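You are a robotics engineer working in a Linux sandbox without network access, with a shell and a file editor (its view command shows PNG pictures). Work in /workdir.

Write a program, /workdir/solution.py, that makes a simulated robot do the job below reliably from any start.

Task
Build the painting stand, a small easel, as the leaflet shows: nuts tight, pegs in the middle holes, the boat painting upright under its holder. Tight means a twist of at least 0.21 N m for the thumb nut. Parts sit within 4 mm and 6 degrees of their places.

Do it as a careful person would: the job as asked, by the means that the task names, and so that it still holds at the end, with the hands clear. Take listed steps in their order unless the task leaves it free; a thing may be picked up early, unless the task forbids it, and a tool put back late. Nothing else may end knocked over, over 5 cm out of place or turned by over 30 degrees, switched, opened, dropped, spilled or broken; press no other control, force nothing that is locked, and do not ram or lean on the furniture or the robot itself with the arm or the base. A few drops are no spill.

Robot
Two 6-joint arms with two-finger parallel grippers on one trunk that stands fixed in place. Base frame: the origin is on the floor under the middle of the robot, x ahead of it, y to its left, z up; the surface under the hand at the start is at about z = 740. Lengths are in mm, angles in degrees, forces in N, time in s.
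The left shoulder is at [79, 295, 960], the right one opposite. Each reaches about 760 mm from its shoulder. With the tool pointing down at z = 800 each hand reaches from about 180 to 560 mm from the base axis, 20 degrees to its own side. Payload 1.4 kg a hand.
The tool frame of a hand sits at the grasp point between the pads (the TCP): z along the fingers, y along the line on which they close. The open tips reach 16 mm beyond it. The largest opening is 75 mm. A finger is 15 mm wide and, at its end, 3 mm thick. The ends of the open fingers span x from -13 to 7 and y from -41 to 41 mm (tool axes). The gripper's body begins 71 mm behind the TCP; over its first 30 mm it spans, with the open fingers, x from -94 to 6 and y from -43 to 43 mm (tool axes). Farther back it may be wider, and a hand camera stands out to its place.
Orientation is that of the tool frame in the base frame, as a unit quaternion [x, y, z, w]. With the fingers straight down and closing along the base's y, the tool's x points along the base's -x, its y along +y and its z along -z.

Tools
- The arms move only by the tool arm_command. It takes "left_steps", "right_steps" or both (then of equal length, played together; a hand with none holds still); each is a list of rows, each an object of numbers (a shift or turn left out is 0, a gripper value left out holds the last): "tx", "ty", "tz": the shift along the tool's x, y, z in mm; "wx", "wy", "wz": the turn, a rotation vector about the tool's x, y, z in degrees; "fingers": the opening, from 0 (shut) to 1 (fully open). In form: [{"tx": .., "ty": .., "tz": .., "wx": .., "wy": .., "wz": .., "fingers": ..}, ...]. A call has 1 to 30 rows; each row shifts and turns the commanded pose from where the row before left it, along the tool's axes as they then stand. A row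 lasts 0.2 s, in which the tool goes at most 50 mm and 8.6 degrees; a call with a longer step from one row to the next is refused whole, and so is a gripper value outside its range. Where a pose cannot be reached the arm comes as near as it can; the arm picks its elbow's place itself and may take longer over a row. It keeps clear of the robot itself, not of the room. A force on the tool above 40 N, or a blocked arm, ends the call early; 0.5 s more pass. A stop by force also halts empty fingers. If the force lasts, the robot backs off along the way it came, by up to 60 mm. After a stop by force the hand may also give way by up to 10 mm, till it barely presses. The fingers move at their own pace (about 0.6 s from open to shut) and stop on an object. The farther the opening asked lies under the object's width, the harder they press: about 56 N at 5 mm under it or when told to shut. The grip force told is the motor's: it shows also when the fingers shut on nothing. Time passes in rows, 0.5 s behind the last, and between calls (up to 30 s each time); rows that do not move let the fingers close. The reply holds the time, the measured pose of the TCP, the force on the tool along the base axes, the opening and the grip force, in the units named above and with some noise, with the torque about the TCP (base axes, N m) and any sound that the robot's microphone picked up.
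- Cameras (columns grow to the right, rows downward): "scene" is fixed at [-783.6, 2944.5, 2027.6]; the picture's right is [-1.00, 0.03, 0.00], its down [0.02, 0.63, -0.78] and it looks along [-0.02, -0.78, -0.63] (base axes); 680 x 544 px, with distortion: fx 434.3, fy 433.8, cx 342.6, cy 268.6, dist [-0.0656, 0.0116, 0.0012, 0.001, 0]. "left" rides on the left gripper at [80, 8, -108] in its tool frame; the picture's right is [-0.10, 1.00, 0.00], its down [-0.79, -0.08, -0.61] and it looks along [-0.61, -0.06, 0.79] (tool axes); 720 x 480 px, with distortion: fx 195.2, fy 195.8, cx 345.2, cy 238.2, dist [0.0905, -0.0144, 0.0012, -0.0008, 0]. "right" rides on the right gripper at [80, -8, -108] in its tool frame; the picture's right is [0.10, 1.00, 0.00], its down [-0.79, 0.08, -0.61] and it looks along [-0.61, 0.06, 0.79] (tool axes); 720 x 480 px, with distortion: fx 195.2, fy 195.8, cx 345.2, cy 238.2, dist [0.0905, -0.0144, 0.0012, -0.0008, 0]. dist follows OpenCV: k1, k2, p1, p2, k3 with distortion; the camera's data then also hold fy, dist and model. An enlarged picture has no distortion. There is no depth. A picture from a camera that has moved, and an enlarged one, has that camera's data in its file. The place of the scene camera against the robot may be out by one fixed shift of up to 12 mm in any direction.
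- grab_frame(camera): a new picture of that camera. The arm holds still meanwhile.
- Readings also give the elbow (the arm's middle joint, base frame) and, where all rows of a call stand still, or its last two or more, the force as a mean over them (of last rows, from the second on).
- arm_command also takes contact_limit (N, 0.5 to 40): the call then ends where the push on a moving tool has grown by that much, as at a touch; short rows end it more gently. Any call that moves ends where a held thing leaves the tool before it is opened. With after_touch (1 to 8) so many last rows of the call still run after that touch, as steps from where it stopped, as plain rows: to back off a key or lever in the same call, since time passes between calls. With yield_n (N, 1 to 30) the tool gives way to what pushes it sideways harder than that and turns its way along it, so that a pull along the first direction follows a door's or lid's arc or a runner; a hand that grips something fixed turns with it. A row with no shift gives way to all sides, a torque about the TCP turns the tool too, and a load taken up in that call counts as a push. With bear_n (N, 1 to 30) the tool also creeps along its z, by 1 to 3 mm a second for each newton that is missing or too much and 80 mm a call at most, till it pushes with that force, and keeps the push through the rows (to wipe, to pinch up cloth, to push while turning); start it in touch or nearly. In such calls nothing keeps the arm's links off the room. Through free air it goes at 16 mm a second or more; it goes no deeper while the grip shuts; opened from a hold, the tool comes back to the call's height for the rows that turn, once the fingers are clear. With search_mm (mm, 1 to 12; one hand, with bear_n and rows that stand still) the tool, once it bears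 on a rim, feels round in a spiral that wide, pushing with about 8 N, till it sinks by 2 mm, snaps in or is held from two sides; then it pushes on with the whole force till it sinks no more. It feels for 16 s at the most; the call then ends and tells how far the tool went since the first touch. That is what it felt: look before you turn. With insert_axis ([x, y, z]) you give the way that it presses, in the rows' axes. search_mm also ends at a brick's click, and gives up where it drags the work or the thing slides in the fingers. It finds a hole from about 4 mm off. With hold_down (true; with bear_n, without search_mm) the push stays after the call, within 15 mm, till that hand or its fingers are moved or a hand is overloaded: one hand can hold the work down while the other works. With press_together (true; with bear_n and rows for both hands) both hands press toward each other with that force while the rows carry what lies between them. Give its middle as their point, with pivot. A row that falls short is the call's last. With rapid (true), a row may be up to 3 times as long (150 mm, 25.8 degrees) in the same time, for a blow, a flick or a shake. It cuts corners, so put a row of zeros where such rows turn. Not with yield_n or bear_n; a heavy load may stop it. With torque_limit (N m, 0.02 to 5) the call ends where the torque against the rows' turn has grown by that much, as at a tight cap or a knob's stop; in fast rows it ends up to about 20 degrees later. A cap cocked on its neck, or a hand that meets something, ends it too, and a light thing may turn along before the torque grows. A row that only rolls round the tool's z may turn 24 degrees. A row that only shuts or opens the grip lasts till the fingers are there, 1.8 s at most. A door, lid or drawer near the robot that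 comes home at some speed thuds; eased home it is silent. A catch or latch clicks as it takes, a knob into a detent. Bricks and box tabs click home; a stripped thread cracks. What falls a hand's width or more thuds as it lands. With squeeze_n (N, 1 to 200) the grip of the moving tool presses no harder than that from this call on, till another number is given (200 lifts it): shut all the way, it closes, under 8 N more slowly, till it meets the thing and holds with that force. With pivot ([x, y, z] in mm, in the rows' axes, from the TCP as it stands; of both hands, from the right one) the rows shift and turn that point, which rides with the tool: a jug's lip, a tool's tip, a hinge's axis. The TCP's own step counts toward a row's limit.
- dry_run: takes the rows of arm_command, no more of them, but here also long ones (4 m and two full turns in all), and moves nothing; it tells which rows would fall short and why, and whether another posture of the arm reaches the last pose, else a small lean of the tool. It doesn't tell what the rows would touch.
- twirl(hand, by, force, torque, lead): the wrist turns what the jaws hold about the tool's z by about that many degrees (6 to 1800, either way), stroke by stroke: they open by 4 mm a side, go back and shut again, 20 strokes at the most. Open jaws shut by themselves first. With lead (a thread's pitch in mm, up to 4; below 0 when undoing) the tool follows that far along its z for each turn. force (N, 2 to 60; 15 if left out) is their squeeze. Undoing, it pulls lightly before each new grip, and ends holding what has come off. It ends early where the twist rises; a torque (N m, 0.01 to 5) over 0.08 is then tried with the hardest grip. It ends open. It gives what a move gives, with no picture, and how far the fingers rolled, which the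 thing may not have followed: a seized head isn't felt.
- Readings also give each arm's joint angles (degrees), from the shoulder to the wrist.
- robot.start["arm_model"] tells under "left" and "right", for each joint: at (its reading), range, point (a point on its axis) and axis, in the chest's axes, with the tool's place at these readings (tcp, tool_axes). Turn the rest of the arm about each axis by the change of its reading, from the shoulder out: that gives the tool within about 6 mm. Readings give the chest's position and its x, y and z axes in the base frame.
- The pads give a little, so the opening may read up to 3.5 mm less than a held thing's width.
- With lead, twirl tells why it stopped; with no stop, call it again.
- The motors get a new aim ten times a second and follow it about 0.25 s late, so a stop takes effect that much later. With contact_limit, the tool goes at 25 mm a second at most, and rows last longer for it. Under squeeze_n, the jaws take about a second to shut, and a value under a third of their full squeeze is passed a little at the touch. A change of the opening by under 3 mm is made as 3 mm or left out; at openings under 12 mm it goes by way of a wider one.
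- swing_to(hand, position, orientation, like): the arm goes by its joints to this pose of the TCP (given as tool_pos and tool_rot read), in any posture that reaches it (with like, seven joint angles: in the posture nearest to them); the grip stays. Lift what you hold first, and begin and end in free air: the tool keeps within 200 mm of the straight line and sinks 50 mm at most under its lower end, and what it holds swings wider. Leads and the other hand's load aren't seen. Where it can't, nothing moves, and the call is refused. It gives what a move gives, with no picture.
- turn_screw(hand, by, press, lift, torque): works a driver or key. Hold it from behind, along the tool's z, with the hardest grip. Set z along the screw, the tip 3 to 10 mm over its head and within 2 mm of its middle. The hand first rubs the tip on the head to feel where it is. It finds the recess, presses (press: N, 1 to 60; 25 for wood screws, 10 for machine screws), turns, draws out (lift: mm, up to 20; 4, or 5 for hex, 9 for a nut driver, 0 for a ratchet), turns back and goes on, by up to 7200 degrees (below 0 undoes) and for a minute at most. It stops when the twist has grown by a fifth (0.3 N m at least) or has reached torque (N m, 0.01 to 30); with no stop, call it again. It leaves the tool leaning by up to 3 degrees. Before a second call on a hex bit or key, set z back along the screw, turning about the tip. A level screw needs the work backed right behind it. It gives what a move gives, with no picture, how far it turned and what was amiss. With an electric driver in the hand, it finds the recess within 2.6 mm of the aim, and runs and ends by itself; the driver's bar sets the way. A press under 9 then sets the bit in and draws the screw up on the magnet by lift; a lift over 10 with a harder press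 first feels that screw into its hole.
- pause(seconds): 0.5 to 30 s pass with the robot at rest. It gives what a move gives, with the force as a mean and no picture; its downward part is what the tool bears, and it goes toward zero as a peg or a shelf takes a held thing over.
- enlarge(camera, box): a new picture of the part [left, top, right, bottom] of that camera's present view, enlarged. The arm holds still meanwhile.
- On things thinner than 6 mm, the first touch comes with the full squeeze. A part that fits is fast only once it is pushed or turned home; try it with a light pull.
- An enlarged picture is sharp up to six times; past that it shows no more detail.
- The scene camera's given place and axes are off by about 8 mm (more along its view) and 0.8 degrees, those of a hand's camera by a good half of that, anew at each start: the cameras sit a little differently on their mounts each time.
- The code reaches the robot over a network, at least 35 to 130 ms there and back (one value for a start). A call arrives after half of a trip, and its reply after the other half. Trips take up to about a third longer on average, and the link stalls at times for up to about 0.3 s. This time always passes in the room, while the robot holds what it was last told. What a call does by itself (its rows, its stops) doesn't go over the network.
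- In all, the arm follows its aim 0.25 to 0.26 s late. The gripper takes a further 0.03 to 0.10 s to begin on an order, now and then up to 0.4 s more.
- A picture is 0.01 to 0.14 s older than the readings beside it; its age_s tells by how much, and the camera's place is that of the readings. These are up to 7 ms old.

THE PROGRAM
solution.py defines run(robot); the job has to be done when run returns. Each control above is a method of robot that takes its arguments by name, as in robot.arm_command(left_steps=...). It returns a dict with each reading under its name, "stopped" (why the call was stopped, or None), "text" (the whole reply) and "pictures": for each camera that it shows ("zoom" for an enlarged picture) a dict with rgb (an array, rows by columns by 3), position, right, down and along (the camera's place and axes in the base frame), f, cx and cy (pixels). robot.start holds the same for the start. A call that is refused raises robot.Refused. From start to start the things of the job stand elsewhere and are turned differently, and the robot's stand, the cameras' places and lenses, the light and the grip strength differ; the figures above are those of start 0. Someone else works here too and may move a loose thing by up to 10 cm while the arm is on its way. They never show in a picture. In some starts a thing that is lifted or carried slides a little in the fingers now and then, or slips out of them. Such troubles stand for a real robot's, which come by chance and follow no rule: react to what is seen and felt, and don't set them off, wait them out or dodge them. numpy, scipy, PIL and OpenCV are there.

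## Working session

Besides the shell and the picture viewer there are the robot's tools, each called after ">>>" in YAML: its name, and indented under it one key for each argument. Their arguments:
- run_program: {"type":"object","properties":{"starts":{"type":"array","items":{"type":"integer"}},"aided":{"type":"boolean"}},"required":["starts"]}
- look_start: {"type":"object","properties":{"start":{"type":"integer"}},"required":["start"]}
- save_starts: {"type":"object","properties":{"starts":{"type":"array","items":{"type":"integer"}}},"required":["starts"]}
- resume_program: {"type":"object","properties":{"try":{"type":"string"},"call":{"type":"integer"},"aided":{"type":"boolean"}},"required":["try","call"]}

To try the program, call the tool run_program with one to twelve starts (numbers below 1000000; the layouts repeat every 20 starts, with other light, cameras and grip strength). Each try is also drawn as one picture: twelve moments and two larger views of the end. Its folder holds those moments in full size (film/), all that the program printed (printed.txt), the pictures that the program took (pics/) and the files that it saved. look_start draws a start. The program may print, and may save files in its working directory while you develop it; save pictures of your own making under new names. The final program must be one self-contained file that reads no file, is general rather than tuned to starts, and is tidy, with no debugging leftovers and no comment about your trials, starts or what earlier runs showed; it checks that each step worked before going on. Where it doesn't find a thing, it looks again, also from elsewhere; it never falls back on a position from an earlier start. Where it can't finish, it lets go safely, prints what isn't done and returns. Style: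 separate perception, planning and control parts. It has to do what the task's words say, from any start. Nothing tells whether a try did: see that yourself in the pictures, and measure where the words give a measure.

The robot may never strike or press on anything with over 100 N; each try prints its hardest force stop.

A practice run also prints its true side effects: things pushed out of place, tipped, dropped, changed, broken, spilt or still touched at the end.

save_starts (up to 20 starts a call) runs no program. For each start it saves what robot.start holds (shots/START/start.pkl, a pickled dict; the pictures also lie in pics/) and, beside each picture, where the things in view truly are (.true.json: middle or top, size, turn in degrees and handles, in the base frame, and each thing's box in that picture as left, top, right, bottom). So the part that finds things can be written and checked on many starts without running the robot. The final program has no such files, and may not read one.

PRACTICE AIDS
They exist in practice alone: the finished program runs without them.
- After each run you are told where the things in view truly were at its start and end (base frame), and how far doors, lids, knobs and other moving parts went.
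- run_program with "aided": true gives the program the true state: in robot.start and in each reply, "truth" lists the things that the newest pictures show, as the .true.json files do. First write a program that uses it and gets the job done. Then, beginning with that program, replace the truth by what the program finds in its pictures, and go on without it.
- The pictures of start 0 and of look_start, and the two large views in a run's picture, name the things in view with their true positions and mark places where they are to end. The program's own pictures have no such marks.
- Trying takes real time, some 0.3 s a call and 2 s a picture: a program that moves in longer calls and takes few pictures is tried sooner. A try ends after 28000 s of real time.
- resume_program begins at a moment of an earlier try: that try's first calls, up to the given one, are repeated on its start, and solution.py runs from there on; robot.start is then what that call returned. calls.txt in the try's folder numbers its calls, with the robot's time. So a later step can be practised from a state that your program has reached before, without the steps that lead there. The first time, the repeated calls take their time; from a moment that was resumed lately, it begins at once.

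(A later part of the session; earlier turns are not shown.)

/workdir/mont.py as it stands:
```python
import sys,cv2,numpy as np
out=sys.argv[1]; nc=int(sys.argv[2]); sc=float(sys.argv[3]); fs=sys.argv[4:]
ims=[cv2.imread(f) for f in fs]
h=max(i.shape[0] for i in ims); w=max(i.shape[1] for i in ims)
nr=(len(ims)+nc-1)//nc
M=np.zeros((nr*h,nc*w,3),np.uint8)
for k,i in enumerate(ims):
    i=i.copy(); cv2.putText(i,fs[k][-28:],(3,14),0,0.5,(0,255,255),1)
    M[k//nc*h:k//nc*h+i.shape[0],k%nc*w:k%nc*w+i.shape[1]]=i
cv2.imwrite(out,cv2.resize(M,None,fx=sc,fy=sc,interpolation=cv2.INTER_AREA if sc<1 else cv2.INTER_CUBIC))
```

```bash
cd /workdir; cat src/70_hand.py src/62_grasp.py
```

```text
# =============================================================================
# Control: moving one hand
# =============================================================================

FIELD = np.array([(110.0, 0.0), (590.0, 400.0)])  # the part of a hand camera's picture that is of use


class Trouble(Exception):
    """A step cannot be finished as things stand."""


class Slipped(Trouble):
    """The load has left the fingers."""


def read_pose(position, quaternion):
    pose = shift(*position)
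    pose[:3, :3] = Rotation.from_quat(quaternion).as_matrix()
    return pose


def camera_pose(picture):
    return frame(picture["right"], picture["along"], picture["position"])


def eased(count):
    share = np.arange(1, count + 1) / count
    return share * share * (3 - 2 * share)


class Hand(Arm):
    """An arm that can be moved. q is the posture that it reads, aim the one that it was told."""

    LAG = 0.6                                     # degrees that friction leaves between the two
    STIFFNESS = np.repeat((1.4, 0.175), 3)        # N m for a degree between the two

    def __init__(self, robot, name, at_rest):
        picture = robot.grab_frame(camera=name)["pictures"][name]
        tool = read_pose(at_rest[name + "_tool_pos"], at_rest[name + "_tool_rot"])
        super().__init__(SIDE[name], inv(tool) @ camera_pose(picture))
        self.robot, self.name, self.lens = robot, name, View(picture, None)
        self.other, self.load, self.bound = None, None, ()
        self.read(at_rest)
        self.aim, self.opening, self.span, self.slipped = self.q, self.width, 0.0, False

    def read(self, reply):
        self.q = joints(self.side, read_pose(reply[self.name + "_tool_pos"], reply[self.name + "_tool_rot"]))
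        self.width = reply[self.name + "_grip_width"]
        self.force = np.array(reply.get(self.name + "_mean force", reply[self.name + "_wrist_force"]))
        self.torque = np.array(reply[self.name + "_wrist_torque"])

    @property
    def holds(self):
        return self.load is not None and not self.slipped and self.width > self.span - 3

    @property
    def lag(self):
        """The part of the aim's lead that only overcomes friction."""
        return np.clip(self.aim - self.q, -self.LAG, self.LAG)

    def lean(self, force, point):
        """The lead at which the soft joints exert just this force, through this point."""
        screws = self.slopes(self.q)[:, :6].T
        speeds = screws[:, :3] + np.cross(np.radians(screws[:, 3:]), point)
        return np.degrees(speeds @ force) / 1000 / self.STIFFNESS

    def rows(self, postures):
        poses = links(self.side, np.array([self.aim, *postures]))[-1]
        return [dict(zip(("tx", "ty", "tz", "wx", "wy", "wz"), to_step(step).tolist()))
                for step in inv(poses[:-1]) @ poses[1:]]

    def command(self, rows, **options):
        reply = self.robot.arm_command(**{self.name + "_steps": rows}, **options)
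        self.read(reply)
        self.other.read(reply)
        return reply

    def play(self, postures, opening=None, **options):
        """Aim at these postures, one a row. Returns why that was stopped, or None."""
        for first in range(0, len(postures), 30):
            part = postures[first:first + 30]
            rows = self.rows(part)
            if opening is not None:
                self.opening, rows[0]["fingers"] = opening, float(np.clip(opening / WIDEST, 0, 1))
            stopped = self.command(rows, **options)["stopped"]
            self.aim = self.q if stopped else part[-1]
            if stopped and self.load and "left the tool" in stopped:
                self.slipped = True
                raise Slipped(f"the {self.load.kind.name} has slipped out of the fingers")
            if stopped:
                return stopped
        return None

    def sweep(self, start, end):
        """The postures, one a row, of a smooth move by the joints."""
        poses = links(self.side, np.linspace(start, end, 9))[-1]
        rows = 8 * max(max(mm / 44, degrees / 7.8) for mm, degrees in map(gap, poses[:-1], poses[1:]))
        return start + np.outer(eased(math.ceil(1.5 * max(rows, np.abs(end - start).max() / 11)) + 1), end - start)

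    def travel(self, path, opening=None):
        """Go through free air by these postures."""
        corners = [self.aim, *path]
        stopped = self.play(np.vstack([self.sweep(a, b) for a, b in zip(corners, corners[1:])]), opening)
        self.aim = self.q + self.lag
        return stopped

    def line(self, tool, stride=12.0, rest=0, **options):
        """Go straight to a true pose, by at most stride mm a row, and rest there for some rows."""
        start = self.tool()
        mm, degrees = gap(start, tool)
        count = math.ceil(1.5 * max(mm / stride, degrees / 6)) + (mm > 4)
        way = self.solve(np.array([blend(start, tool, share) for share in [*eased(max(count, 1)), *[1] * rest]]))
        if leeway(way).min() < 0:
            raise Trouble(f"the {self.name} hand cannot reach there")
        return self.play(way + self.aim - self.q, **options)

    def press(self, tool, lead):
        """Aim beyond a true pose near by, by this lead of the joints."""
        aim = self.solve(tool) + lead
        if leeway(aim) < 0:
            raise Trouble(f"the {self.name} hand cannot reach there")
        self.play([*self.sweep(self.aim, aim), aim])

    def miss(self, tool, points, way=np.zeros(3)):
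        """How far these points of the tool are off from where a true pose has them, across a way."""
        off = apply(self.tool(), points) - apply(tool, points)
        return np.linalg.norm(off - np.outer(off @ way, way), axis=1).max()

    def glide(self, tool, points, way, stages, within=0.6, tries=6):
        """Come up to a true pose against a way, stopping at these distances from it, so that friction
        stays on one side of the joints; then nudge the hand till these points of it are in line."""
        for out in stages:
            self.line(shift(*way * out) @ tool)
        for _ in range(tries):
            if self.miss(tool, points, way) < within:
                break
            self.line(blend(self.tool(), shift(*way * stages[-1]) @ tool, 0.7))

    def wiggle(self, way, radius):
        """Keep pushing, and go twice round a circle across a way, with a little twist about it."""
        tool, phase = self.tool(), np.linspace(0, 4 * np.pi, 21)[1:]
        size = radius * np.minimum(1, 2 * np.sin(phase / 4))
        circle = shift(size * np.cos(phase), size * np.sin(phase)) @ turn(Z, 0.4 * size * np.sin(1.5 * phase))
        self.play(self.solve(about(frame(np.roll(way, 1), way, apply(tool, PAD)), circle) @ tool) + self.aim - self.q)

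    def relax(self):
        """Stop pushing on whatever is touched."""
        lead = self.aim - self.q
        self.play(self.sweep(self.aim, self.aim - lead + np.clip(lead, -0.3, 0.3)))

    def grip(self, opening, **options):
        return self.play([self.aim] * 2, opening, **options)

    def picture(self, box):
        """An enlarged picture, placed by what is known of the arm's errors."""
        picture = self.robot.enlarge(camera=self.name, box=[float(edge) for edge in box])["pictures"]["zoom"]
        self.q = joints(self.side, camera_pose(picture) @ inv(self.seat))
        return Shot(picture, self, (self, self.other))

    def picture_of(self, points, border=15.0):
        """An enlarged picture of what lies this near to these points."""
        self.lens.pose = self.tool() @ self.mount()
        pixels = self.lens.project(np.vstack([points + border * way for way in (X, Y, Z, -X, -Y, -Z)]))
        pixels = np.clip(pixels, *FIELD)
        size = np.maximum(np.ptp(pixels, axis=0), (150, 110))
        middle = np.clip((pixels.min(0) + pixels.max(0)) / 2, FIELD[0] + size / 2, FIELD[1] - size / 2)
        return self.picture(np.r_[middle - size / 2, middle + size / 2])


# =============================================================================
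# Planning: grasps, and the way of a part to its place
# =============================================================================

def pinches(axis, width, points, merit=0.0, depths=(3, 7, 10, 12.5), at=np.eye(4), step=10):
    """Rows (tool pose in the part's frame, width, merit): the jaws close along the axis and
    have one of the points this far beyond the TCP; the fingers may come from any side."""
    square = frame(np.roll(axis, 1), axis) @ turn(X, 90)
    return [(at @ shift(*point) @ square @ turn(Y, angle) @ flip @ shift(-PAD[0], 0, -depth), width,
             merit - 0.35 * abs(depth - 5) - 0.03 * k)
            for k, point in enumerate(points) for angle in range(0, 360, step) for flip in ROUND[::6] for depth in depths]


def along(axis, places, through=(0, 0, 0)):
    return [np.add(through, place * axis) for place in places]


@functools.lru_cache(maxsize=None)
def grasps(kind):
    """All ways to hold a part: (tool poses in its frame, widths, merits)."""
    rows = {
        "base": lambda: pinches(Y, 40.4, along(X, (0, -25, 25), -16 * Z), depths=(4,), at=BEAM),
        "upright": lambda: [row for z in (110, 90, 130, 150, 172) for axis, width, merit in ((X, 24, 0), (Y, 18, -4))
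                            for row in pinches(axis, width, [z * Z], merit - abs(z - 105) / 25)],
        "mast": lambda: pinches(X, 30, along(Z, (235, 260, 285, 200, 155))) + pinches(Y, 12, along(Z, (260, 155)), -4),
        "rail": lambda: pinches(Y, 24, along(X, (0, 45), 9.5 * Z), depths=(7, 10, 11.5, 13)) + pinches(Z, 14, along(X, (0, 45), 7 * Z), -4),
        "ledge": lambda: (pinches(Y, 5, along(X, (0, -45, 45, -80, 80), (0, -19.5, 26)), depths=(11, 12.5))
                          + pinches(Y, 44, along(X, (0, -45, 45), 14 * Z), 3)),
        "painting": lambda: pinches(Y, 16, [(x, 0, z) for z in (166, 145, 120, 90) for x in (-50, 50)] + [(0, 0, 166)], depths=(5,)),
        "holder": lambda: pinches(X, 56, along(Y, (-8, -17, 2), 15 * Z), step=5) + pinches(Y, 52, [15 * Z], step=5),
        "peg": lambda: pinches(X, 20, along(Z, (2.5, 5)), depths=(7, 10, 12)) + pinches(X, 12.2, [22 * Z], -2),
        "nut": lambda: pinches(X, 28, [9.5 * Z], depths=(10, 12.5), step=5),
    }[kind.name]()
    rows = [(same @ tool, width, merit) for same in kind.alike[:6] for tool, width, merit in rows]
    return tuple(np.array(column, float) for column in zip(*rows))


def spread(width):
    """How far the jaws open to pass round a thing of this width."""
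    return np.minimum(width + 15, WIDEST)


def comfort(tools, hand):
    """A merit for how far the joints stay from their limits."""
    return 1.5 * np.log(np.clip(leeway(hand.solve(tools)), 1, 22) / 5)


class Goal:
    """Poses at which a part may be let go, the shift from there to where its way in begins,
    and by how much it is turned on its way in."""

    def __init__(self, poses, entry=40 * Z, merits=0.0, twist=0):
        self.poses, self.entry, self.twist = np.reshape(poses, (-1, 4, 4)), np.asarray(entry, float), twist
        self.merits = np.broadcast_to(merits, len(self.poses))

    def merit(self, space, tools, widths):
        """For each grasp: how well it suits the best of the poses, and which that is."""
        ends = (self.poses[:, None] @ tools).reshape(-1, 4, 4)
        shares = np.linspace(0, 1, int(np.linalg.norm(self.entry) / 45) + 2)
        widths = np.tile(widths, len(self.poses))
        room = space.allows(np.array([ends, backed(ends, 20), backed(ends, 45)]), np.minimum(widths + 9, WIDEST))
        turned = [(self.poses[:, None] @ turn(Z, angle) @ tools).reshape(-1, 4, 4) for angle in range(0, self.twist + 1, 30)]
        way = np.array(turned[1:] + [shift(*self.entry * share) @ turned[-1] for share in shares[1:]])
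        alive = room > 0
        room[alive] = np.minimum(room[alive], space.allows(way[:, alive], widths[alive]))
        merit = np.where(room > 1, np.minimum(room, 8) * 0.5 + comfort(ends, space.hand), -np.inf)
        merit = merit.reshape(len(self.poses), -1) + self.merits[:, None]
        return merit.max(0), merit.argmax(0)


class Move:
    """One hand takes a thing and brings it to a pose, its goal or a stop on the way. In the thing's
    frame, pick is the tool as it comes to it, opened this far, and tool as it holds it."""

    def __init__(self, merit=-np.inf, thing=None, hand=None, pick=None, tool=None, width=0, opening=0, pose=None, last=False):
        self.merit, self.thing, self.hand, self.pose, self.last = merit, thing, hand, pose, last
        self.pick, self.tool, self.width, self.opening = pick, tool, width, opening


def best_of(moves):
    return max(moves, key=lambda move: move.merit, default=Move())


class Router:
    """Plans how a thing that lies on the table gets to a goal. The painting may be taken
    askew while it stands in its slot: the closing jaws then turn it, rest and all."""

    def __init__(self, scene, hands, thing):
        self.thing, self.hands = thing, hands
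        self.others = scene.bodies(but=(thing,))
        self.spaces = {hand: Space(hand, self.others, other=False) for hand in hands}
        self.tools, self.widths, self.merits = grasps(thing.kind)
        self.every = np.ones(len(self.tools), bool)
        self.first = {}
        for hand in hands:
            skews = np.array([0, -8, 8, -16, 16, -23, 23] if thing.slotted else [0])
            merit = np.array([self.takes(hand, thing.pose, self.every, skew) - abs(skew) ** 1.5 / 12 for skew in skews])
            self.first[hand] = merit.max(0) + self.merits, skews[merit.argmax(0)]

    def askew(self, among, skew):
        """These grasps turned about the upright through their pads, and how far the jaws must open."""
        tools = self.tools[among]
        return about(shift(*apply(tools, PAD).T), turn(Z, skew)) @ tools, spread(self.widths[among] + 2 * abs(skew))

    def takes(self, hand, pose, among, skew=0):
        """How well each grasp among some takes the thing from this pose, or sets it down there."""
        merit = np.full(len(self.tools), -np.inf)
        among = among & ((pose @ self.tools)[:, 2, 2] < 0.2)
        if among.any():
            tools, openings = self.askew(among, skew)
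            tools = pose @ tools
            space = Space(hand, self.others + [(self.thing.shape, pose)], other=False)
            room = space.allows(np.array([tools, backed(tools, 20), backed(tools, 45), raised(tools, 45)]), openings)
            alive = room > 1
            room[alive] = np.minimum(room[alive], self.spaces[hand].allows(tools[None, alive], self.widths[among][alive] - 3) - 1)
            merit[among] = np.where(room > 1, np.minimum(room, 3) + comfort(tools, hand) - tools[:, 2, 2] * 2, -np.inf)
        return merit

    def ends(self, hand, goal, among):
        merit, which = np.full(len(self.tools), -np.inf), np.zeros(len(self.tools), int)
        if among.any():
            merit[among], which[among] = goal.merit(self.spaces[hand], self.tools[among], self.widths[among])
        return merit, which

    def usable(self, hand):
        return np.isfinite(self.first[hand][0])

    def move(self, hand, merit, poses, last):
        """The best move, given each grasp's merit and pose at the far end."""
        first, skews = self.first[hand]
        k = (merit + first).argmax()
        (pick,), (opening,) = self.askew([k], skews[k])
        return Move(merit[k] + first[k], self.thing, hand, pick, self.tools[k], self.widths[k], opening,
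                    np.broadcast_to(poses, self.tools.shape)[k], last)

    def direct(self, goal):
        ends = {hand: self.ends(hand, goal, self.usable(hand)) for hand in self.hands}
        return best_of(self.move(hand, merit, goal.poses[which], True) for hand, (merit, which) in ends.items())

    def stop(self, pose):
        return best_of(self.move(hand, self.takes(hand, pose, self.usable(hand)), pose, False) for hand in self.hands)

    def by_way_of(self, goal, stops):
        """The best move to one of the (pose, merit) stops from which the goal can be reached."""
        best = Move()
        if any(self.usable(hand).any() for hand in self.hands):
            last = {hand: self.ends(hand, goal, self.every)[0] + self.merits for hand in self.hands}
            for pose, worth in stops:
                onward = max((self.takes(hand, pose, np.isfinite(last[hand])) + last[hand]).max() for hand in self.hands)
                if onward + worth > best.merit:
                    move = self.stop(pose)
                    move.merit = min(move.merit, onward) + worth + 0.1 * min(max(move.merit, onward), 20) - 2
                    best = best_of((best, move))
        return best


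def next_move(scene, hands, things, goal):
    """The best move toward a goal with any of these things; its merit is -inf if there is none."""
    routers = [Router(scene, hands, thing) for thing in things]
    move = best_of(router.direct(goal) for router in routers)
    if move.merit > 0:
        return move
    hop = best_of(router.by_way_of(goal, stops_for(scene, router.thing)) for router in routers)
    return hop if hop.merit > move.merit + 5 else move


def move_aside(scene, hands, thing, site):
    """The best move that takes a thing off a building site, turning it as little as can be."""
    router = Router(scene, hands, thing)
    stops = [(pose, worth - np.dot(gap(thing.pose, pose), (0.005, 0.02 * (thing.kind.name != "nut"))))
             for pose, worth in stops_for(scene, thing, taken=[(BASE, site)])]
    moves = (router.stop(pose) for pose, _ in sorted(stops, key=lambda stop: -stop[1]))
    return next((move for move in moves if np.isfinite(move.merit)), Move())


def drags(scene, hands, thing):
    """The best way to draw a low thing toward where it is easier to take, with shut fingers
    pressed on its top: (hand, tool at the touch in the thing's frame, shift), or None."""
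    middle, others = thing.middle, scene.bodies(but=(thing,))
    top = np.r_[middle[:2], thing.corners[:, 2].max()]
    best, most = None, -np.inf
    for hand in hands:
        outward = unit((middle - hand.root[:3, 3]) * (1, 1, 0))
        yaw, pitch, roll = (a.ravel() for a in np.meshgrid(heading(outward) + np.array([-30, -15, 0, 15, 30]),
                                                           np.arange(-10, 71, 5), (-90, -45, 0, 45, 90)))
        turned = tool_pose((0, 0, 0), yaw, pitch, roll)
        tips = apply(turned, [(6.5, 0, 16), (-5, 0, 16)])
        tools = shift(*(top - 4 * outward - tips[np.arange(len(tips)), tips[..., 2].argmin(1)]).T) @ turned
        space = Space(hand, others, other=False)
        for angle in range(0, 360, 30):
            way = 50 * turn(Z, angle)[:3, 0]
            clear = elbow_room(scene, thing, shift(*np.outer(way, (0.5, 1))) @ thing.pose)
            far = np.linalg.norm(np.abs((middle + way)[:2]) - (390, 270))
            worth = np.minimum(clear[1], 60) / 2 - far
            if clear.min() > 3 and worth + 20 > most:
                room = space.allows(np.array([raised(tools, 30), tools, shift(*way) @ tools]), 0)
                merit = np.where(room > 1, np.minimum(room, 20) + worth, -np.inf)
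                if merit.max() > most:
                    best, most = (hand, inv(thing.pose) @ tools[merit.argmax()], way), merit.max()
    return best


def strokes(space, nut):
    """Tool poses that turn a nut at this pose as far clockwise as the arm allows in one grip."""
    angles, best = np.arange(360, -361, -7.5), []
    for tilt in (10, 16, 22, 28, 34):
        tools = nut @ turn(Z, angles) @ shift(z=6.5) @ turn(Y, -tilt) @ DOWN @ shift(-1, 0, -15)
        fine = (space.allows(tools[None], 40) > 1.5) & (leeway(space.hand.solve(tools)) > 5)
        runs = [list(run) for good, run in itertools.groupby(range(len(angles)), fine.__getitem__) if good]
        longest = max(runs, key=len, default=[])
        spare = max(len(longest) - 21, 0)
        longest = longest[spare // 2:][:21]
        if len(longest) > len(best) + 1:
            best = tools[longest]
    return best
```

```bash
cd /workdir; for s in 3 7; do echo == $s; grep -n "take ledge" runs/040_start$s/log.txt | head -2; awk '/CP right peg/{f=1} f' runs/040_start$s/log.txt | head -32 | cut -c1-170; done
```

```text
== 3
284:[761] take ledge left m=6.7 last=True at [523. 335. 777.] z=[ -0.  -0. -10.] w=5.0 skew=0
295:[798] take ledge left m=8.7 last=False at [394. 301. 761.] z=[  0.   0. -10.] w=44.0 skew=0
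CP right peg call=761 t=1352
[761] take ledge left m=6.7 last=True at [523. 335. 777.] z=[ -0.  -0. -10.] w=5.0 skew=0
  s105 l ledge 0.58/271 [-3.  -0.5 -0.3 -0.1  0.2  0.4] x1 
  s106 l ledge* 0.54/155 [-0.2  0.   0.6 -0.8  0.4  0.3] x0 
  width 4.3
  s107 l ledge* 0.40/137 [-0.2  0.1 -4.1 -0.5  0.5  0.2] x3 
  s108 l base 0.55/576 [-2.6  1.6  0.5  0.1  0.   0.1] ledge* 0.44/159 [-0.  -0.3  0.8 -0.4  0.3 -0.1] x3 
Trouble: the ledge and its place cannot be seen together
[784] put_away
  s109 l ledge* 0.75/159 [ 0.1 -0.1  0.7 -0.8 -0.2 -0. ] x0 
  s110 l ledge 0.80/265 [ 0.5  1.2  0.9 -0.1 -0.1  0.1] x0 
  s111 l base 0.60/759 [ 0.  -0.5 -0.8 -0.2  0.1 -0.1] x0 
[798] take ledge left m=8.7 last=False at [394. 301. 761.] z=[  0.   0. -10.] w=44.0 skew=0
  s112 l ledge 0.58/304 [-1.   0.4  0.7 -0.2  0.2  0.1] x0 
  s113 l ledge* 0.43/263 [ 0.  -0.  -0.5 -0.3  0.6  0.1] x0 
  width 43.7
  s114 l ledge* 0.42/262 [ 0.  -0.1 -0.  -0.5  0.1 -0. ] x0 
  s115 l ledge 0.54/306 [-2.1  0.2  1.7  0.1  0.  -0.2] x1 
[816] take ledge left m=6.7 last=True at [382. 324. 778.] z=[ -0.   0. -10.] w=5.0 skew=0
  s116 l ledge 0.78/271 [-0.2 -1.3  0.1 -0.3 -0.1 -0.2] x0 
  s117 l ledge* 0.74/152 [-0.  -0.3 -0.4 -1.3 -0.1  0.1] x1 
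  width 4.3
  s118 l ledge* 0.41/133 [-0.2  0.1 -3.1 -0.4  0.6  0.3] x2 
  s119 l base 0.55/567 [-0.3  1.9 -0.5 -0.2  0.2  0.2] ledge* 0.41/140 [-0.1  0.1 -0.5 -0.2  0.3  0.1] x2 
Trouble: the ledge and its place cannot be seen together
[830] put_away
  s120 l ledge* 0.76/157 [-0.  -0.1  1.  -0.6  0.1 -0.1] x0 
  s121 l ledge 0.80/267 [ 0.3 -0.   0.3 -0.1 -0.1 -0.1] x0 
  s122 l base 0.61/748 [ 0.3 -1.6  0.   0.1 -0.2 -0.1] x1 
[844] take ledge left m=8.7 last=False at [394. 300. 761.] z=[  0.  -0. -10.] w=44.0 skew=0
  s123 l ledge 0.57/300 [-1.   0.5  0.3 -0.2  0.1  0.2] x0 
  s124 l ledge* 0.44/259 [ 0.  -0.1 -0.7 -0.3  0.5  0. ] x0 
== 7
265:[728] take ledge left m=6.3 last=True at [393. 289. 778.] z=[  0.  -0. -10.] w=5.0 skew=0
276:[758] take ledge left m=8.7 last=False at [392. 221. 761.] z=[ -0.   0. -10.] w=44.0 skew=0
CP right peg call=728 t=1321
[728] take ledge left m=6.3 last=True at [393. 289. 778.] z=[  0.  -0. -10.] w=5.0 skew=0
  s100 l ledge 0.61/283 [-1.9  1.1 -0.1 -0.2  0.2  0.3] x1 
  s101 l ledge* 0.55/158 [-0.3  0.4  0.6 -0.6  0.6  0.4] x1 
  width 4.3
  s102 l ledge* 0.56/127 [ 0.3 -0.4  0.7 -0.8 -0.7 -0.3] x1 
  s103 l base 0.58/543 [ 0.9  3.   1.2 -0.2  0.1  0.3] ledge* 0.58/128 [ 0.  -0.2  0.5 -0.6 -0.1 -0.1] x3 
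Trouble: the ledge and its place cannot be seen together
[744] put_away
  s104 l ledge* 0.73/155 [-0.1  0.2  0.3 -0.6  0.2  0.1] x0 
  s105 l ledge 0.76/273 [-1.2  1.3  0.3 -0.  -0.  -0.1] x0 
  s106 r base 0.61/693 [ 2.1 -3.9 -0.  -0.5  0.1 -0.2] x4 
[758] take ledge left m=8.7 last=False at [392. 221. 761.] z=[ -0.   0. -10.] w=44.0 skew=0
  s107 l ledge 0.57/307 [-0.7 -1.2  0.5 -0.2  0.1 -0.1] x0 
  s108 l ledge* 0.42/255 [ 0.   0.2 -0.9 -0.5  0.7  0.2] x0 
  width 43.7
  s109 l ledge* 0.43/253 [ 0.  -0.1  0.1 -0.3  0.  -0. ] x0 
  s110 l ledge 0.55/314 [-0.4 -2.4  1.5 -0.   0.1 -0.7] x1 
[778] take ledge left m=6.7 last=True at [393. 318. 778.] z=[ -0.   0. -10.] w=5.0 skew=0
  s111 l ledge 0.81/274 [-1.6 -0.8 -0.3 -0.1  0.1 -0.1] x0 
  s112 l ledge* 0.76/157 [-0.1  0.  -0.4 -1.1 -0.2  0.3] x1 
  width 4.3
  s113 l ledge* 0.58/126 [ 0.1 -0.4  0.1 -0.6 -0.3 -0.1] x1 
  s114 l base 0.58/543 [-1.2  2.  -0.5  0.2 -0.1  0.2] ledge* 0.59/129 [ 0.  -0.2  0.3 -0.4  0.  -0. ] x2 
Trouble: the ledge and its place cannot be seen together
[791] put_away
  s115 l ledge* 0.74/153 [-0.1  0.2  0.1 -0.5  0.2  0.1] x0 
  s116 l ledge 0.78/269 [-0.5  0.5  0.2 -0.1 -0.  -0.1] x0 
  s117 r base 0.63/742 [ 0.6 -1.5  0.6 -0.1  0.1 -0.1] x1 
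[805] take ledge left m=8.6 last=False at [393. 220. 761.] z=[ -0.   0. -10.] w=44.0 skew=0
  s118 l ledge 0.56/304 [-0.5 -1.2  0.5 -0.1  0.1 -0.1] x0 
  s119 l ledge* 0.42/249 [ 0.   0.1 -1.1 -0.5  0.6  0.2] x0 
```

```bash
cd /workdir; cat src/60_plan.py; cat dev/off.py dev/o2.py; ls runs/040_start3/cp*
```

```text
# =============================================================================
# Planning: free postures, paths and viewpoints
# =============================================================================

NO_LOAD = np.zeros((0, 3))
MARGIN = 20.0


def load_points(hand):
    return apply(hand.load.place.pose, hand.load.shape.points) if hand.load else NO_LOAD


def raised(tool, mm):
    return shift(z=mm) @ tool


def backed(tool, mm):
    """The tool drawn back, half along itself and half upward."""
    way = Z - tool[..., :3, 2]
    return shift(*np.moveaxis(way * mm / np.linalg.norm(way, axis=-1, keepdims=True), -1, 0)) @ tool


class Space:
    """The room that one hand has among some (shape, pose) bodies; the other arm counts if told,
    both where it is and where it is bound for."""

    def __init__(self, hand, bodies, load=NO_LOAD, other=True):
        self.hand, self.load = hand, load
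        self.bodies = [(shape, inv(pose)) for shape, pose in bodies]
        centres, radii = balls(hand.other.frames(np.array([hand.other.q, *hand.other.bound])), hand.other.width)
        self.other = (np.vstack(centres), np.tile(radii, len(centres))) if other else None

    def room(self, q, opening):
        """The clearance in mm of each posture; the trunk and the joints' limits count as obstacles."""
        q = np.reshape(q, (-1, 6))
        room = 5 * (leeway(q) - 1)
        for part in np.array_split(np.flatnonzero(room > -30), len(q) // 300 + 1):
            if len(part):
                room[part] = np.minimum(room[part], self.gaps(q[part], np.broadcast_to(opening, len(q))[part]))
        return room

    def gaps(self, q, opening):
        centres, radii = balls(self.hand.frames(q), opening, self.load)
        wide = radii + np.where(radii > 20, 3, 0)
        gaps = centres[..., 2] - TABLE
        for shape, back in self.bodies:
            gaps = np.minimum(gaps, shape.distance(apply(back, centres), wide + MARGIN + 15))
        gaps = [gaps - wide]
        read = balls(links(self.hand.side, q), opening, self.load)[0][:, ARM_BALLS:]
        gaps.append(4 * (TRUNK.distance(read, radii[ARM_BALLS:] + 10) - radii[ARM_BALLS:]))
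        if len(self.load):
            gaps.append(apart(centres[:, -len(self.load):], 0, centres[:, :ARM_BALLS], radii[:ARM_BALLS]))
        if self.other:
            gaps.append(apart(centres, np.where(radii > 0, radii + 20, 0), *self.other))
        return np.hstack(gaps).min(1)

    def allows(self, tools, opening):
        """The least clearance along each list of true tool poses."""
        q = self.hand.solve(tools)
        room = (5 * (leeway(q) - 1)).min(0)
        for postures in q:
            alive = room > 0
            room[alive] = np.minimum(room[alive], self.room(postures[alive], np.broadcast_to(opening, len(room))[alive]))
        return room

    def path(self, start, goal, opening, rng):
        """Postures to go by, or None. The margin tapers off toward ends that have less."""
        ends = self.hand.tool(np.array([start, goal]))
        least = self.room([start, goal], opening) - 1.5

        def free(q, margin):
            away = np.linalg.norm(self.hand.tool(q)[:, None, :3] - ends[:, :3], axis=2) @ (50, 0, 50, 1)
            return self.room(q, opening) >= np.minimum(margin, (least + 0.006 * margin * away).min(1))

        for margin in (MARGIN, MARGIN / 2):
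            route = connect(start, goal, functools.partial(free, margin=margin), rng)
            if route is not None:
                return route
        return None

    def viewpoints(self, points, toward=Z, distance=230.0, blinds=(), unlike=()):
        """Postures from which the hand's camera sees these points past the (shape, pose) blinds,
        best first: from about this way and distance, and from other ways than those in unlike."""
        hand, middle = self.hand, points.mean(0)
        yaw, pitch, roll, far, dip = (a.ravel() for a in np.meshgrid(
            np.arange(-90, 91, 12), np.arange(-12, 85, 12), (-80, -40, 0, 40, 80), distance * np.array([0.85, 1.1, 1.45]), (8, 20)))
        turned = tool_pose((0, 0, 0), yaw, pitch, roll)
        rays = (turned @ turn(Y, -dip))[:, :3, 2]
        eyes = middle - rays * far[:, None]
        q = hand.solve(shift(*(eyes - apply(turned, hand.mount()[:3, 3])).T) @ turned)
        merit = -rays @ unit(toward) - np.abs(np.log(far / distance)) - np.abs(q - hand.q) @ REACHES / 6000 - np.abs(roll) / 800
        for way in unlike:
            merit -= 5 * np.clip(-rays @ way - 0.72, 0, 1)
        order = np.flatnonzero(leeway(q) > 5)
        order = order[np.argsort(-merit[order])][:900]
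        order = order[self.room(q[order], hand.width) > MARGIN][:120]
        for k in order:
            sights = points - eyes[k]
            free = (1 - trace(blinds, eyes[k], sights)[0]) * np.linalg.norm(sights, axis=1) < 4
            if self.other:
                lines = eyes[k] + sights[:, None] * np.linspace(0.2, 0.9, 8)[:, None]
                free &= apart(lines, 0, self.other[0][:BODY_BALLS], self.other[1][:BODY_BALLS]).min(1) > -5
            merit[k] += 2.5 * free.mean()
        return q[order[np.argsort(-merit[order])]]


def passable(a, b, free):
    count = int(np.abs(b - a) @ REACHES / 12) + 3
    way = np.linspace(a, b, count)[1:-1]
    return free(way[count // 16::count // 8 + 1]).all() and free(way).all()


def connect(start, goal, free, rng, rounds=120):
    """Grow branches of free postures from both ends till two of them meet; then cut the corners."""
    trees, fresh = ([[start]], [[goal]]), [[start]]
    for k in range(rounds):
        here, there = trees[k % 2], trees[1 - k % 2]
        tips = np.array([branch[-1] for branch in there])
        lengths = np.abs(np.array([branch[-1] for branch in fresh or here])[:, None] - tips) @ REACHES
        for i in np.argsort(lengths.min(1))[:3]:
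            route = (fresh or here)[i] + there[lengths[i].argmin()][::-1]
            if passable((fresh or here)[i][-1], tips[lengths[i].argmin()], free):
                return shortened(route[::-1] if k % 2 else route, free)
        aims = start + rng.uniform(-0.1, 1.1, (24, 1)) * (goal - start)
        aims += (rng.normal(size=(24, 6)) * (22, 22, 22, 25, 20, 25) - (0, 14, 0, 0, 0, 0)) * rng.uniform(0.3, 2, (24, 1))
        stems = np.linalg.norm((aims[:, None] - tips) * REACHES, axis=2).argmin(1)
        ways = aims - tips[stems]
        ways *= 12 / (np.abs(ways) @ REACHES)[:, None]
        shoots = tips[stems, None] + ways[:, None] * np.arange(1, 17)[:, None]
        grown = np.cumprod(free(shoots.reshape(-1, 6)).reshape(len(aims), -1), axis=1).sum(1)
        fresh = [there[stem] + [shoot[n * 3 // 4]] for stem, shoot, n in zip(stems, shoots, grown) if n > 1]
        there.extend(fresh)
    return None


def shortened(route, free):
    """The postures of a route after its first, without those that can be left out."""
    if len(route) == 1:
        return []
    k = next((k for k in range(len(route) - 1, 1, -1) if passable(route[0], route[k], free)), 1)
    return [route[k], *shortened(route[k:], free)]


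def apart(centres, radii, others, their_radii):
    """How far each ball stays from the nearest of the others."""
    squares = ((centres ** 2).sum(-1)[..., None] + (others ** 2).sum(-1)[..., None, :]
               - 2 * centres @ np.swapaxes(others, -1, -2))
    return (np.sqrt(np.maximum(squares, 0)) - their_radii).min(-1) - radii
import sys; sys.path.insert(0,'/workdir')
exec(open('/workdir/lib.py').read()+open('/workdir/dev/harness.py').read())
def ld(f):
    import pickle
    class U(pickle.Unpickler):
        def persistent_load(s,p): return None if p[0]=='r' else {'g':globals(),'k':KINDS,'s':SEATS}[p[0]][p[1]]
        def find_class(s,m,n): return globals()[n] if m in('solution','__main__','program') else super().find_class(m,n)
    return U(open(glob.glob('/workdir/runs/'+f)[0],'rb')).load()
exec(open('/workdir/dev/off.py').read())
w,n,name=ld('036_start3/cp_18*')
for t in w.scene.things: print(t.kind.name,t.middle.round(),t.pose[:3,2].round(2),t.pose[:3,0].round(2))
t=w.scene.named('upright')[0]; goal=SEATS['right upright'].goal(w.easel.pose)
r=Router(w.scene,w.hands,t)
for h in w.hands:
    e=r.ends(h,goal,r.every)[0]
    print(h.name,r.usable(h).sum(),np.isfinite(e).sum(),(r.usable(h)&np.isfinite(e)).sum())
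st=stops_for(w.scene,t); print(len(st)); print(r.by_way_of(goal,st).merit)
h=w.hands[0]
def desc(k):
    T=r.tools[k]; return (apply(T,PAD).round().tolist(), T[:3,2].round(1).tolist(), T[:3,0].round(1).tolist())
us=np.flatnonzero(r.usable(h)); e=r.ends(h,goal,r.every)[0]
import collections
def key(k):
    T=r.tools[k]; return (round(float(np.degrees(np.arctan2(T[2,2],T[1,2])))), int(np.sign(T[0,1]) if abs(T[0,1])>.5 else 0), int(r.widths[k]))
print(sorted(collections.Counter(key(k) for k in us).items()))
for hh in w.hands:
    e=r.ends(hh,goal,r.every)[0]
    print(hh.name,sorted(collections.Counter(key(k) for k in np.flatnonzero(np.isfinite(e))).items()))
last={hh:r.ends(hh,goal,r.every)[0]+r.merits for hh in w.hands}
for pose,worth in st:
    on=[(r.takes(hh,pose,np.isfinite(last[hh]))+last[hh]).max() for hh in w.hands]
    if max(on)>-99: print(pose[:2,3].round(),round(heading(pose[:3,2])),np.round(on),r.stop(pose).merit)
runs/040_start3/cp_106.3_365.3.pkl
runs/040_start3/cp_1078.2_268.2.pkl
runs/040_start3/cp_1208.1_356.8.pkl
runs/040_start3/cp_1285.4_313.8.pkl
runs/040_start3/cp_1351.9_300.8.pkl
runs/040_start3/cp_199.5_354.5.pkl
runs/040_start3/cp_304.6_329.6.pkl
runs/040_start3/cp_378.5_390.0.pkl
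runs/040_start3/cp_48.0_270.8.pkl
runs/040_start3/cp_764.2_394.1.pkl
```

```bash
cd /workdir; awk '/CP right peg/{f=1} f' runs/040_start17/log.txt | head -60 | cut -c1-150; python3 mont.py v/a.png 3 0.6 runs/040_start3/s108.jpg runs/040_start7/s103.jpg runs/040_start7/s102.jpg
```

```text
CP right peg call=995 t=1720
[995] take ledge left m=5.2 last=True at [461. 219. 778.] z=[ -0.  -2. -10.] w=5.0 skew=0
  s131 l ledge 0.54/292 [-1.4  4.  -0.7 -0.  -0.1  0.3] x2 
  colours 0.70
  s132 l ledge* 0.51/182 [-0.2  0.5 -0.8 -0.   0.4  0. ] x1 
  width 3.9
  s133 l ledge* 0.46/156 [-0.   0.1 -0.7 -0.2  0.   0. ] x0 
  s134 l base 0.55/504 [-3.1  4.3 -0.4 -0.3  0.3  0. ] ledge* 0.46/158 [-0.  -0.   0.1 -0.2  0.   0. ] x6 
  s135 r base 0.44/644 [ 2.9 -1.7 -0.4  0.8 -0.4 -0.5] ledge* 0.61/486 [ 2.7  2.4  1.  -0.5 -0.6 -0.5] x11 
  s136 r base 0.44/776 [ 1.3 -0.4  0.9 -0.2  0.2  0.2] ledge* 0.41/392 [-1.1 -1.8  0.  -0.5  0.1 -0.4] x28 
    [ 1.5 -0.6 16.5] 0 [ 0.3 -0.4  0.1]
    [-2.5 -2.4  7. ] 2 [-1.2 -1.5 -2.2]
    [-0.9 -1.5  0.2] 1 [2.8 1.1 1.3]
    [-0.2 -0.9 -0.6] 0 [3.8 2.7 2.4]
    [-0.2 -2.2 -1.2] 2 [-1.1 -0.2  1.4]
    [-0.1 -2.6 -1.8] 3 [-3.3 -1.4  1.2]
  s137 l ledge* 0.51/179 [-0.2 -0.4 -0.2 -0.1  0.4  0.2] x1 
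  s138 l base 0.56/525 [-0.1 -0.5  0.2 -0.2  0.3 -0. ] ledge* 0.48/181 [-0.  -0.  -0.  -0.1  0.1  0.1] x1 
  pushed -2.2 
  s139 l base 0.49/612 [-0.9  1.6  0.1 -0.3 -0.1  0. ] ledge 0.67/403 [ 1.9  0.1 -4.5  6.4 -0.6 -0. ] x13 
result ledge [ 1.1  0.1 -4.2] [ 5.9 -0.6 -0. ]
  s140 l ledge* 0.45/173 [-0.2 -0.3  1.7  0.2  0.5 -0.2] x1 
  s141 l base 0.54/487 [-0.1  1.1 -0.2 -0.   0.1  0.1] ledge* 0.54/179 [-0.1  0.3 -0.2 -0.2  0.2  0. ] x1 
  s142 r base 0.45/685 [ 1.7 -1.2 -0.2  0.5 -0.3 -0. ] ledge* 0.44/452 [-1.5  2.1 -0.5 -0.1 -0.1 -0. ] x6 
  s143 r base 0.37/524 [-0.5 -0.  -1.8  0.2 -0.2 -0. ] ledge* 0.65/386 [ 1.3  0.7 -0.7  0.3 -0.2  0.2] x14 
    [ 0.2  0.5 12.9] 0 [-0.1 -0.1 -0.3]
    [-2.3 -2.1  4.3] 2 [-2.9 -1.3 -1.3]
    [-1.7 -2.   0.7] 1 [3.5 1.2 2.9]
    [-1.8 -1.2  1.1] 0 [3.1 1.5 2.1]
    [-2.1 -1.4  0.3] 2 [2.4 1.3 4. ]
    [-1.7 -1.8 -0.1] 3 [2.8 0.8 4.3]
  s144 l ledge* 0.42/177 [-0.5 -0.8  0.6 -0.   1.4  0.2] x2 
  s145 l base 0.57/518 [-0.4  0.7  0.5 -0.1  0.2 -0.1] ledge* 0.46/178 [ 0.  -0.2  0.2 -0.1  0.   0. ] x0 
  pushed 0.1 
  s146 l base 0.48/600 [-0.6  1.9  0.3 -0.2 -0.1 -0. ] ledge 0.55/392 [ 1.1 -0.7 -2.2  5.8  0.1  0.2] x10 
result ledge [ 0.5 -1.1 -2.4] [5.5 0.2 0.3]
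  s147 l ledge* 0.45/175 [-0.3  0.1 -0.1  0.3  0.9  0.1] x0 
  s148 l base 0.55/480 [-0.2  0.8  0.1 -0.   0.2 -0. ] ledge* 0.54/176 [-0.   0.1  0.  -0.1  0.1 -0. ] x0 
  s149 r base 0.37/475 [-0.3 -3.3 -1.2  0.6 -0.2  0.6] ledge* 0.71/429 [-1.3 -0.  -0.   0.2 -0.5  0. ] x7 
    [-0.8 -0.5  9.7] 0 [ 1.5  1.7 -0.3]
    [-0.5  0.2  6.5] 0 [1.2 2.  0.3]
    [-0.7 -0.8  4.1] 0 [ 0.  -0.7 -1.5]
    [ 0.7 -0.8  0.3] 0 [2.5 2.1 0.8]
    [ 0.3 -0.5 -0.1] 0 [4.1 2.5 2.8]
    [ 0.2 -1.  -0.6] 2 [3.  2.1 3.4]
    [ 0.2 -1.8 -1.2] 3 [-8.1 -4.8  1.3]
  s150 l ledge* 0.50/177 [-0.1 -0.3  0.3 -0.2  0.2 -0. ] x0 
  s151 l base 0.57/511 [ 0.9  0.1  0.3 -0.3 -0.  -0.5] ledge* 0.49/177 [-0.  -0.   0.1 -0.2  0.   0. ] x1 
  pushed -1.1 
  s152 l base 0.50/592 [-0.7  2.4  0.8 -0.2 -0.1  0.1] ledge 0.50/435 [-0.8 -0.1 -1.9  3.3 -0.3  0.5] x5 
result ledge [-0.1 -1.4 -3.1] [ 3.3 -0.2  0.4]
  s153 l ledge* 0.34/179 [-0.2  0.1  0.1 -0.2  0.4  0.4] ledge* 0.28/120 [ 2.6  1.4 -4.2  0.2 -5.9 -1.4] x-1 NO
  s154 l base 0.55/499 [-0.3  1.  -0.6 -0.1  0.  -0. ] ledge* 0.49/177 [-0.2 -0.1  0.6 -0.5  0.4  0.1] x1 
  s155 r base 0.37/479 [ 1.2 -2.4 -0.1  0.7  0.3  0.1] ledge* 0.70/429 [ 1.   1.3  0.1  0.6  0.1 -0.3] x6 
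    [ 0.8  0.1 16. ] 0 [-2.1  0.1 -0.7]
    [-3.4 -2.   9.4] 2 [9.4 6.1 2.3]
    [-1.2 -2.2  3.4] 1 [0.4 1.2 3.3]
    [-1.6 -1.7  3.8] 0 [-1.7 -0.9 -0.5]
    [-0.4 -1.8  0.9] 2 [-2.6 -1.9 -0.9]
    [ 0.  -1.3  0.2] 1 [1.6 1.  1.2]
```

View /workdir/v/a.png

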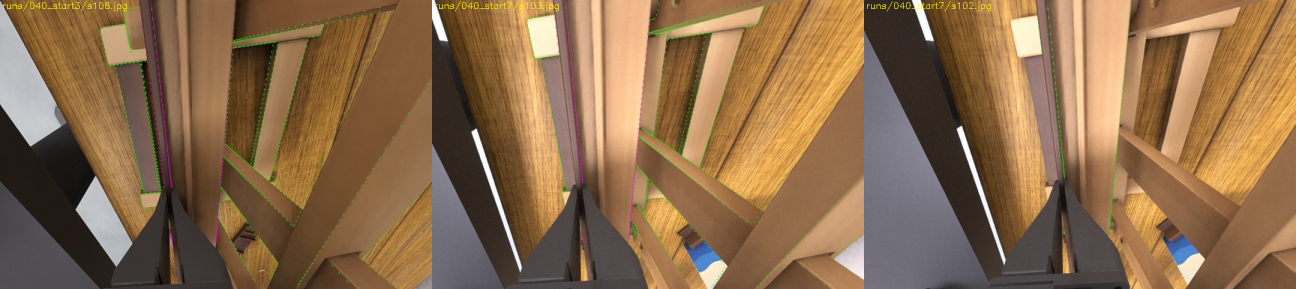

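```bash
cd /workdir; python3 mont.py v/b.png 2 0.9 runs/040_start17/s139.jpg runs/040_start17/s135.jpg runs/040_start17/s143.jpg runs/040_start17/s149.jpg; ls shots | head -3; ls shots/0 shots/0/pics 2>/dev/null
```

```text
0
1
10
shots/0:
pics
start.pkl

shots/0/pics:
000_left.json
000_left.png
000_left.true.json
000_right.json
000_right.png
000_right.true.json
000_scene.json
000_scene.png
000_scene.true.json
```

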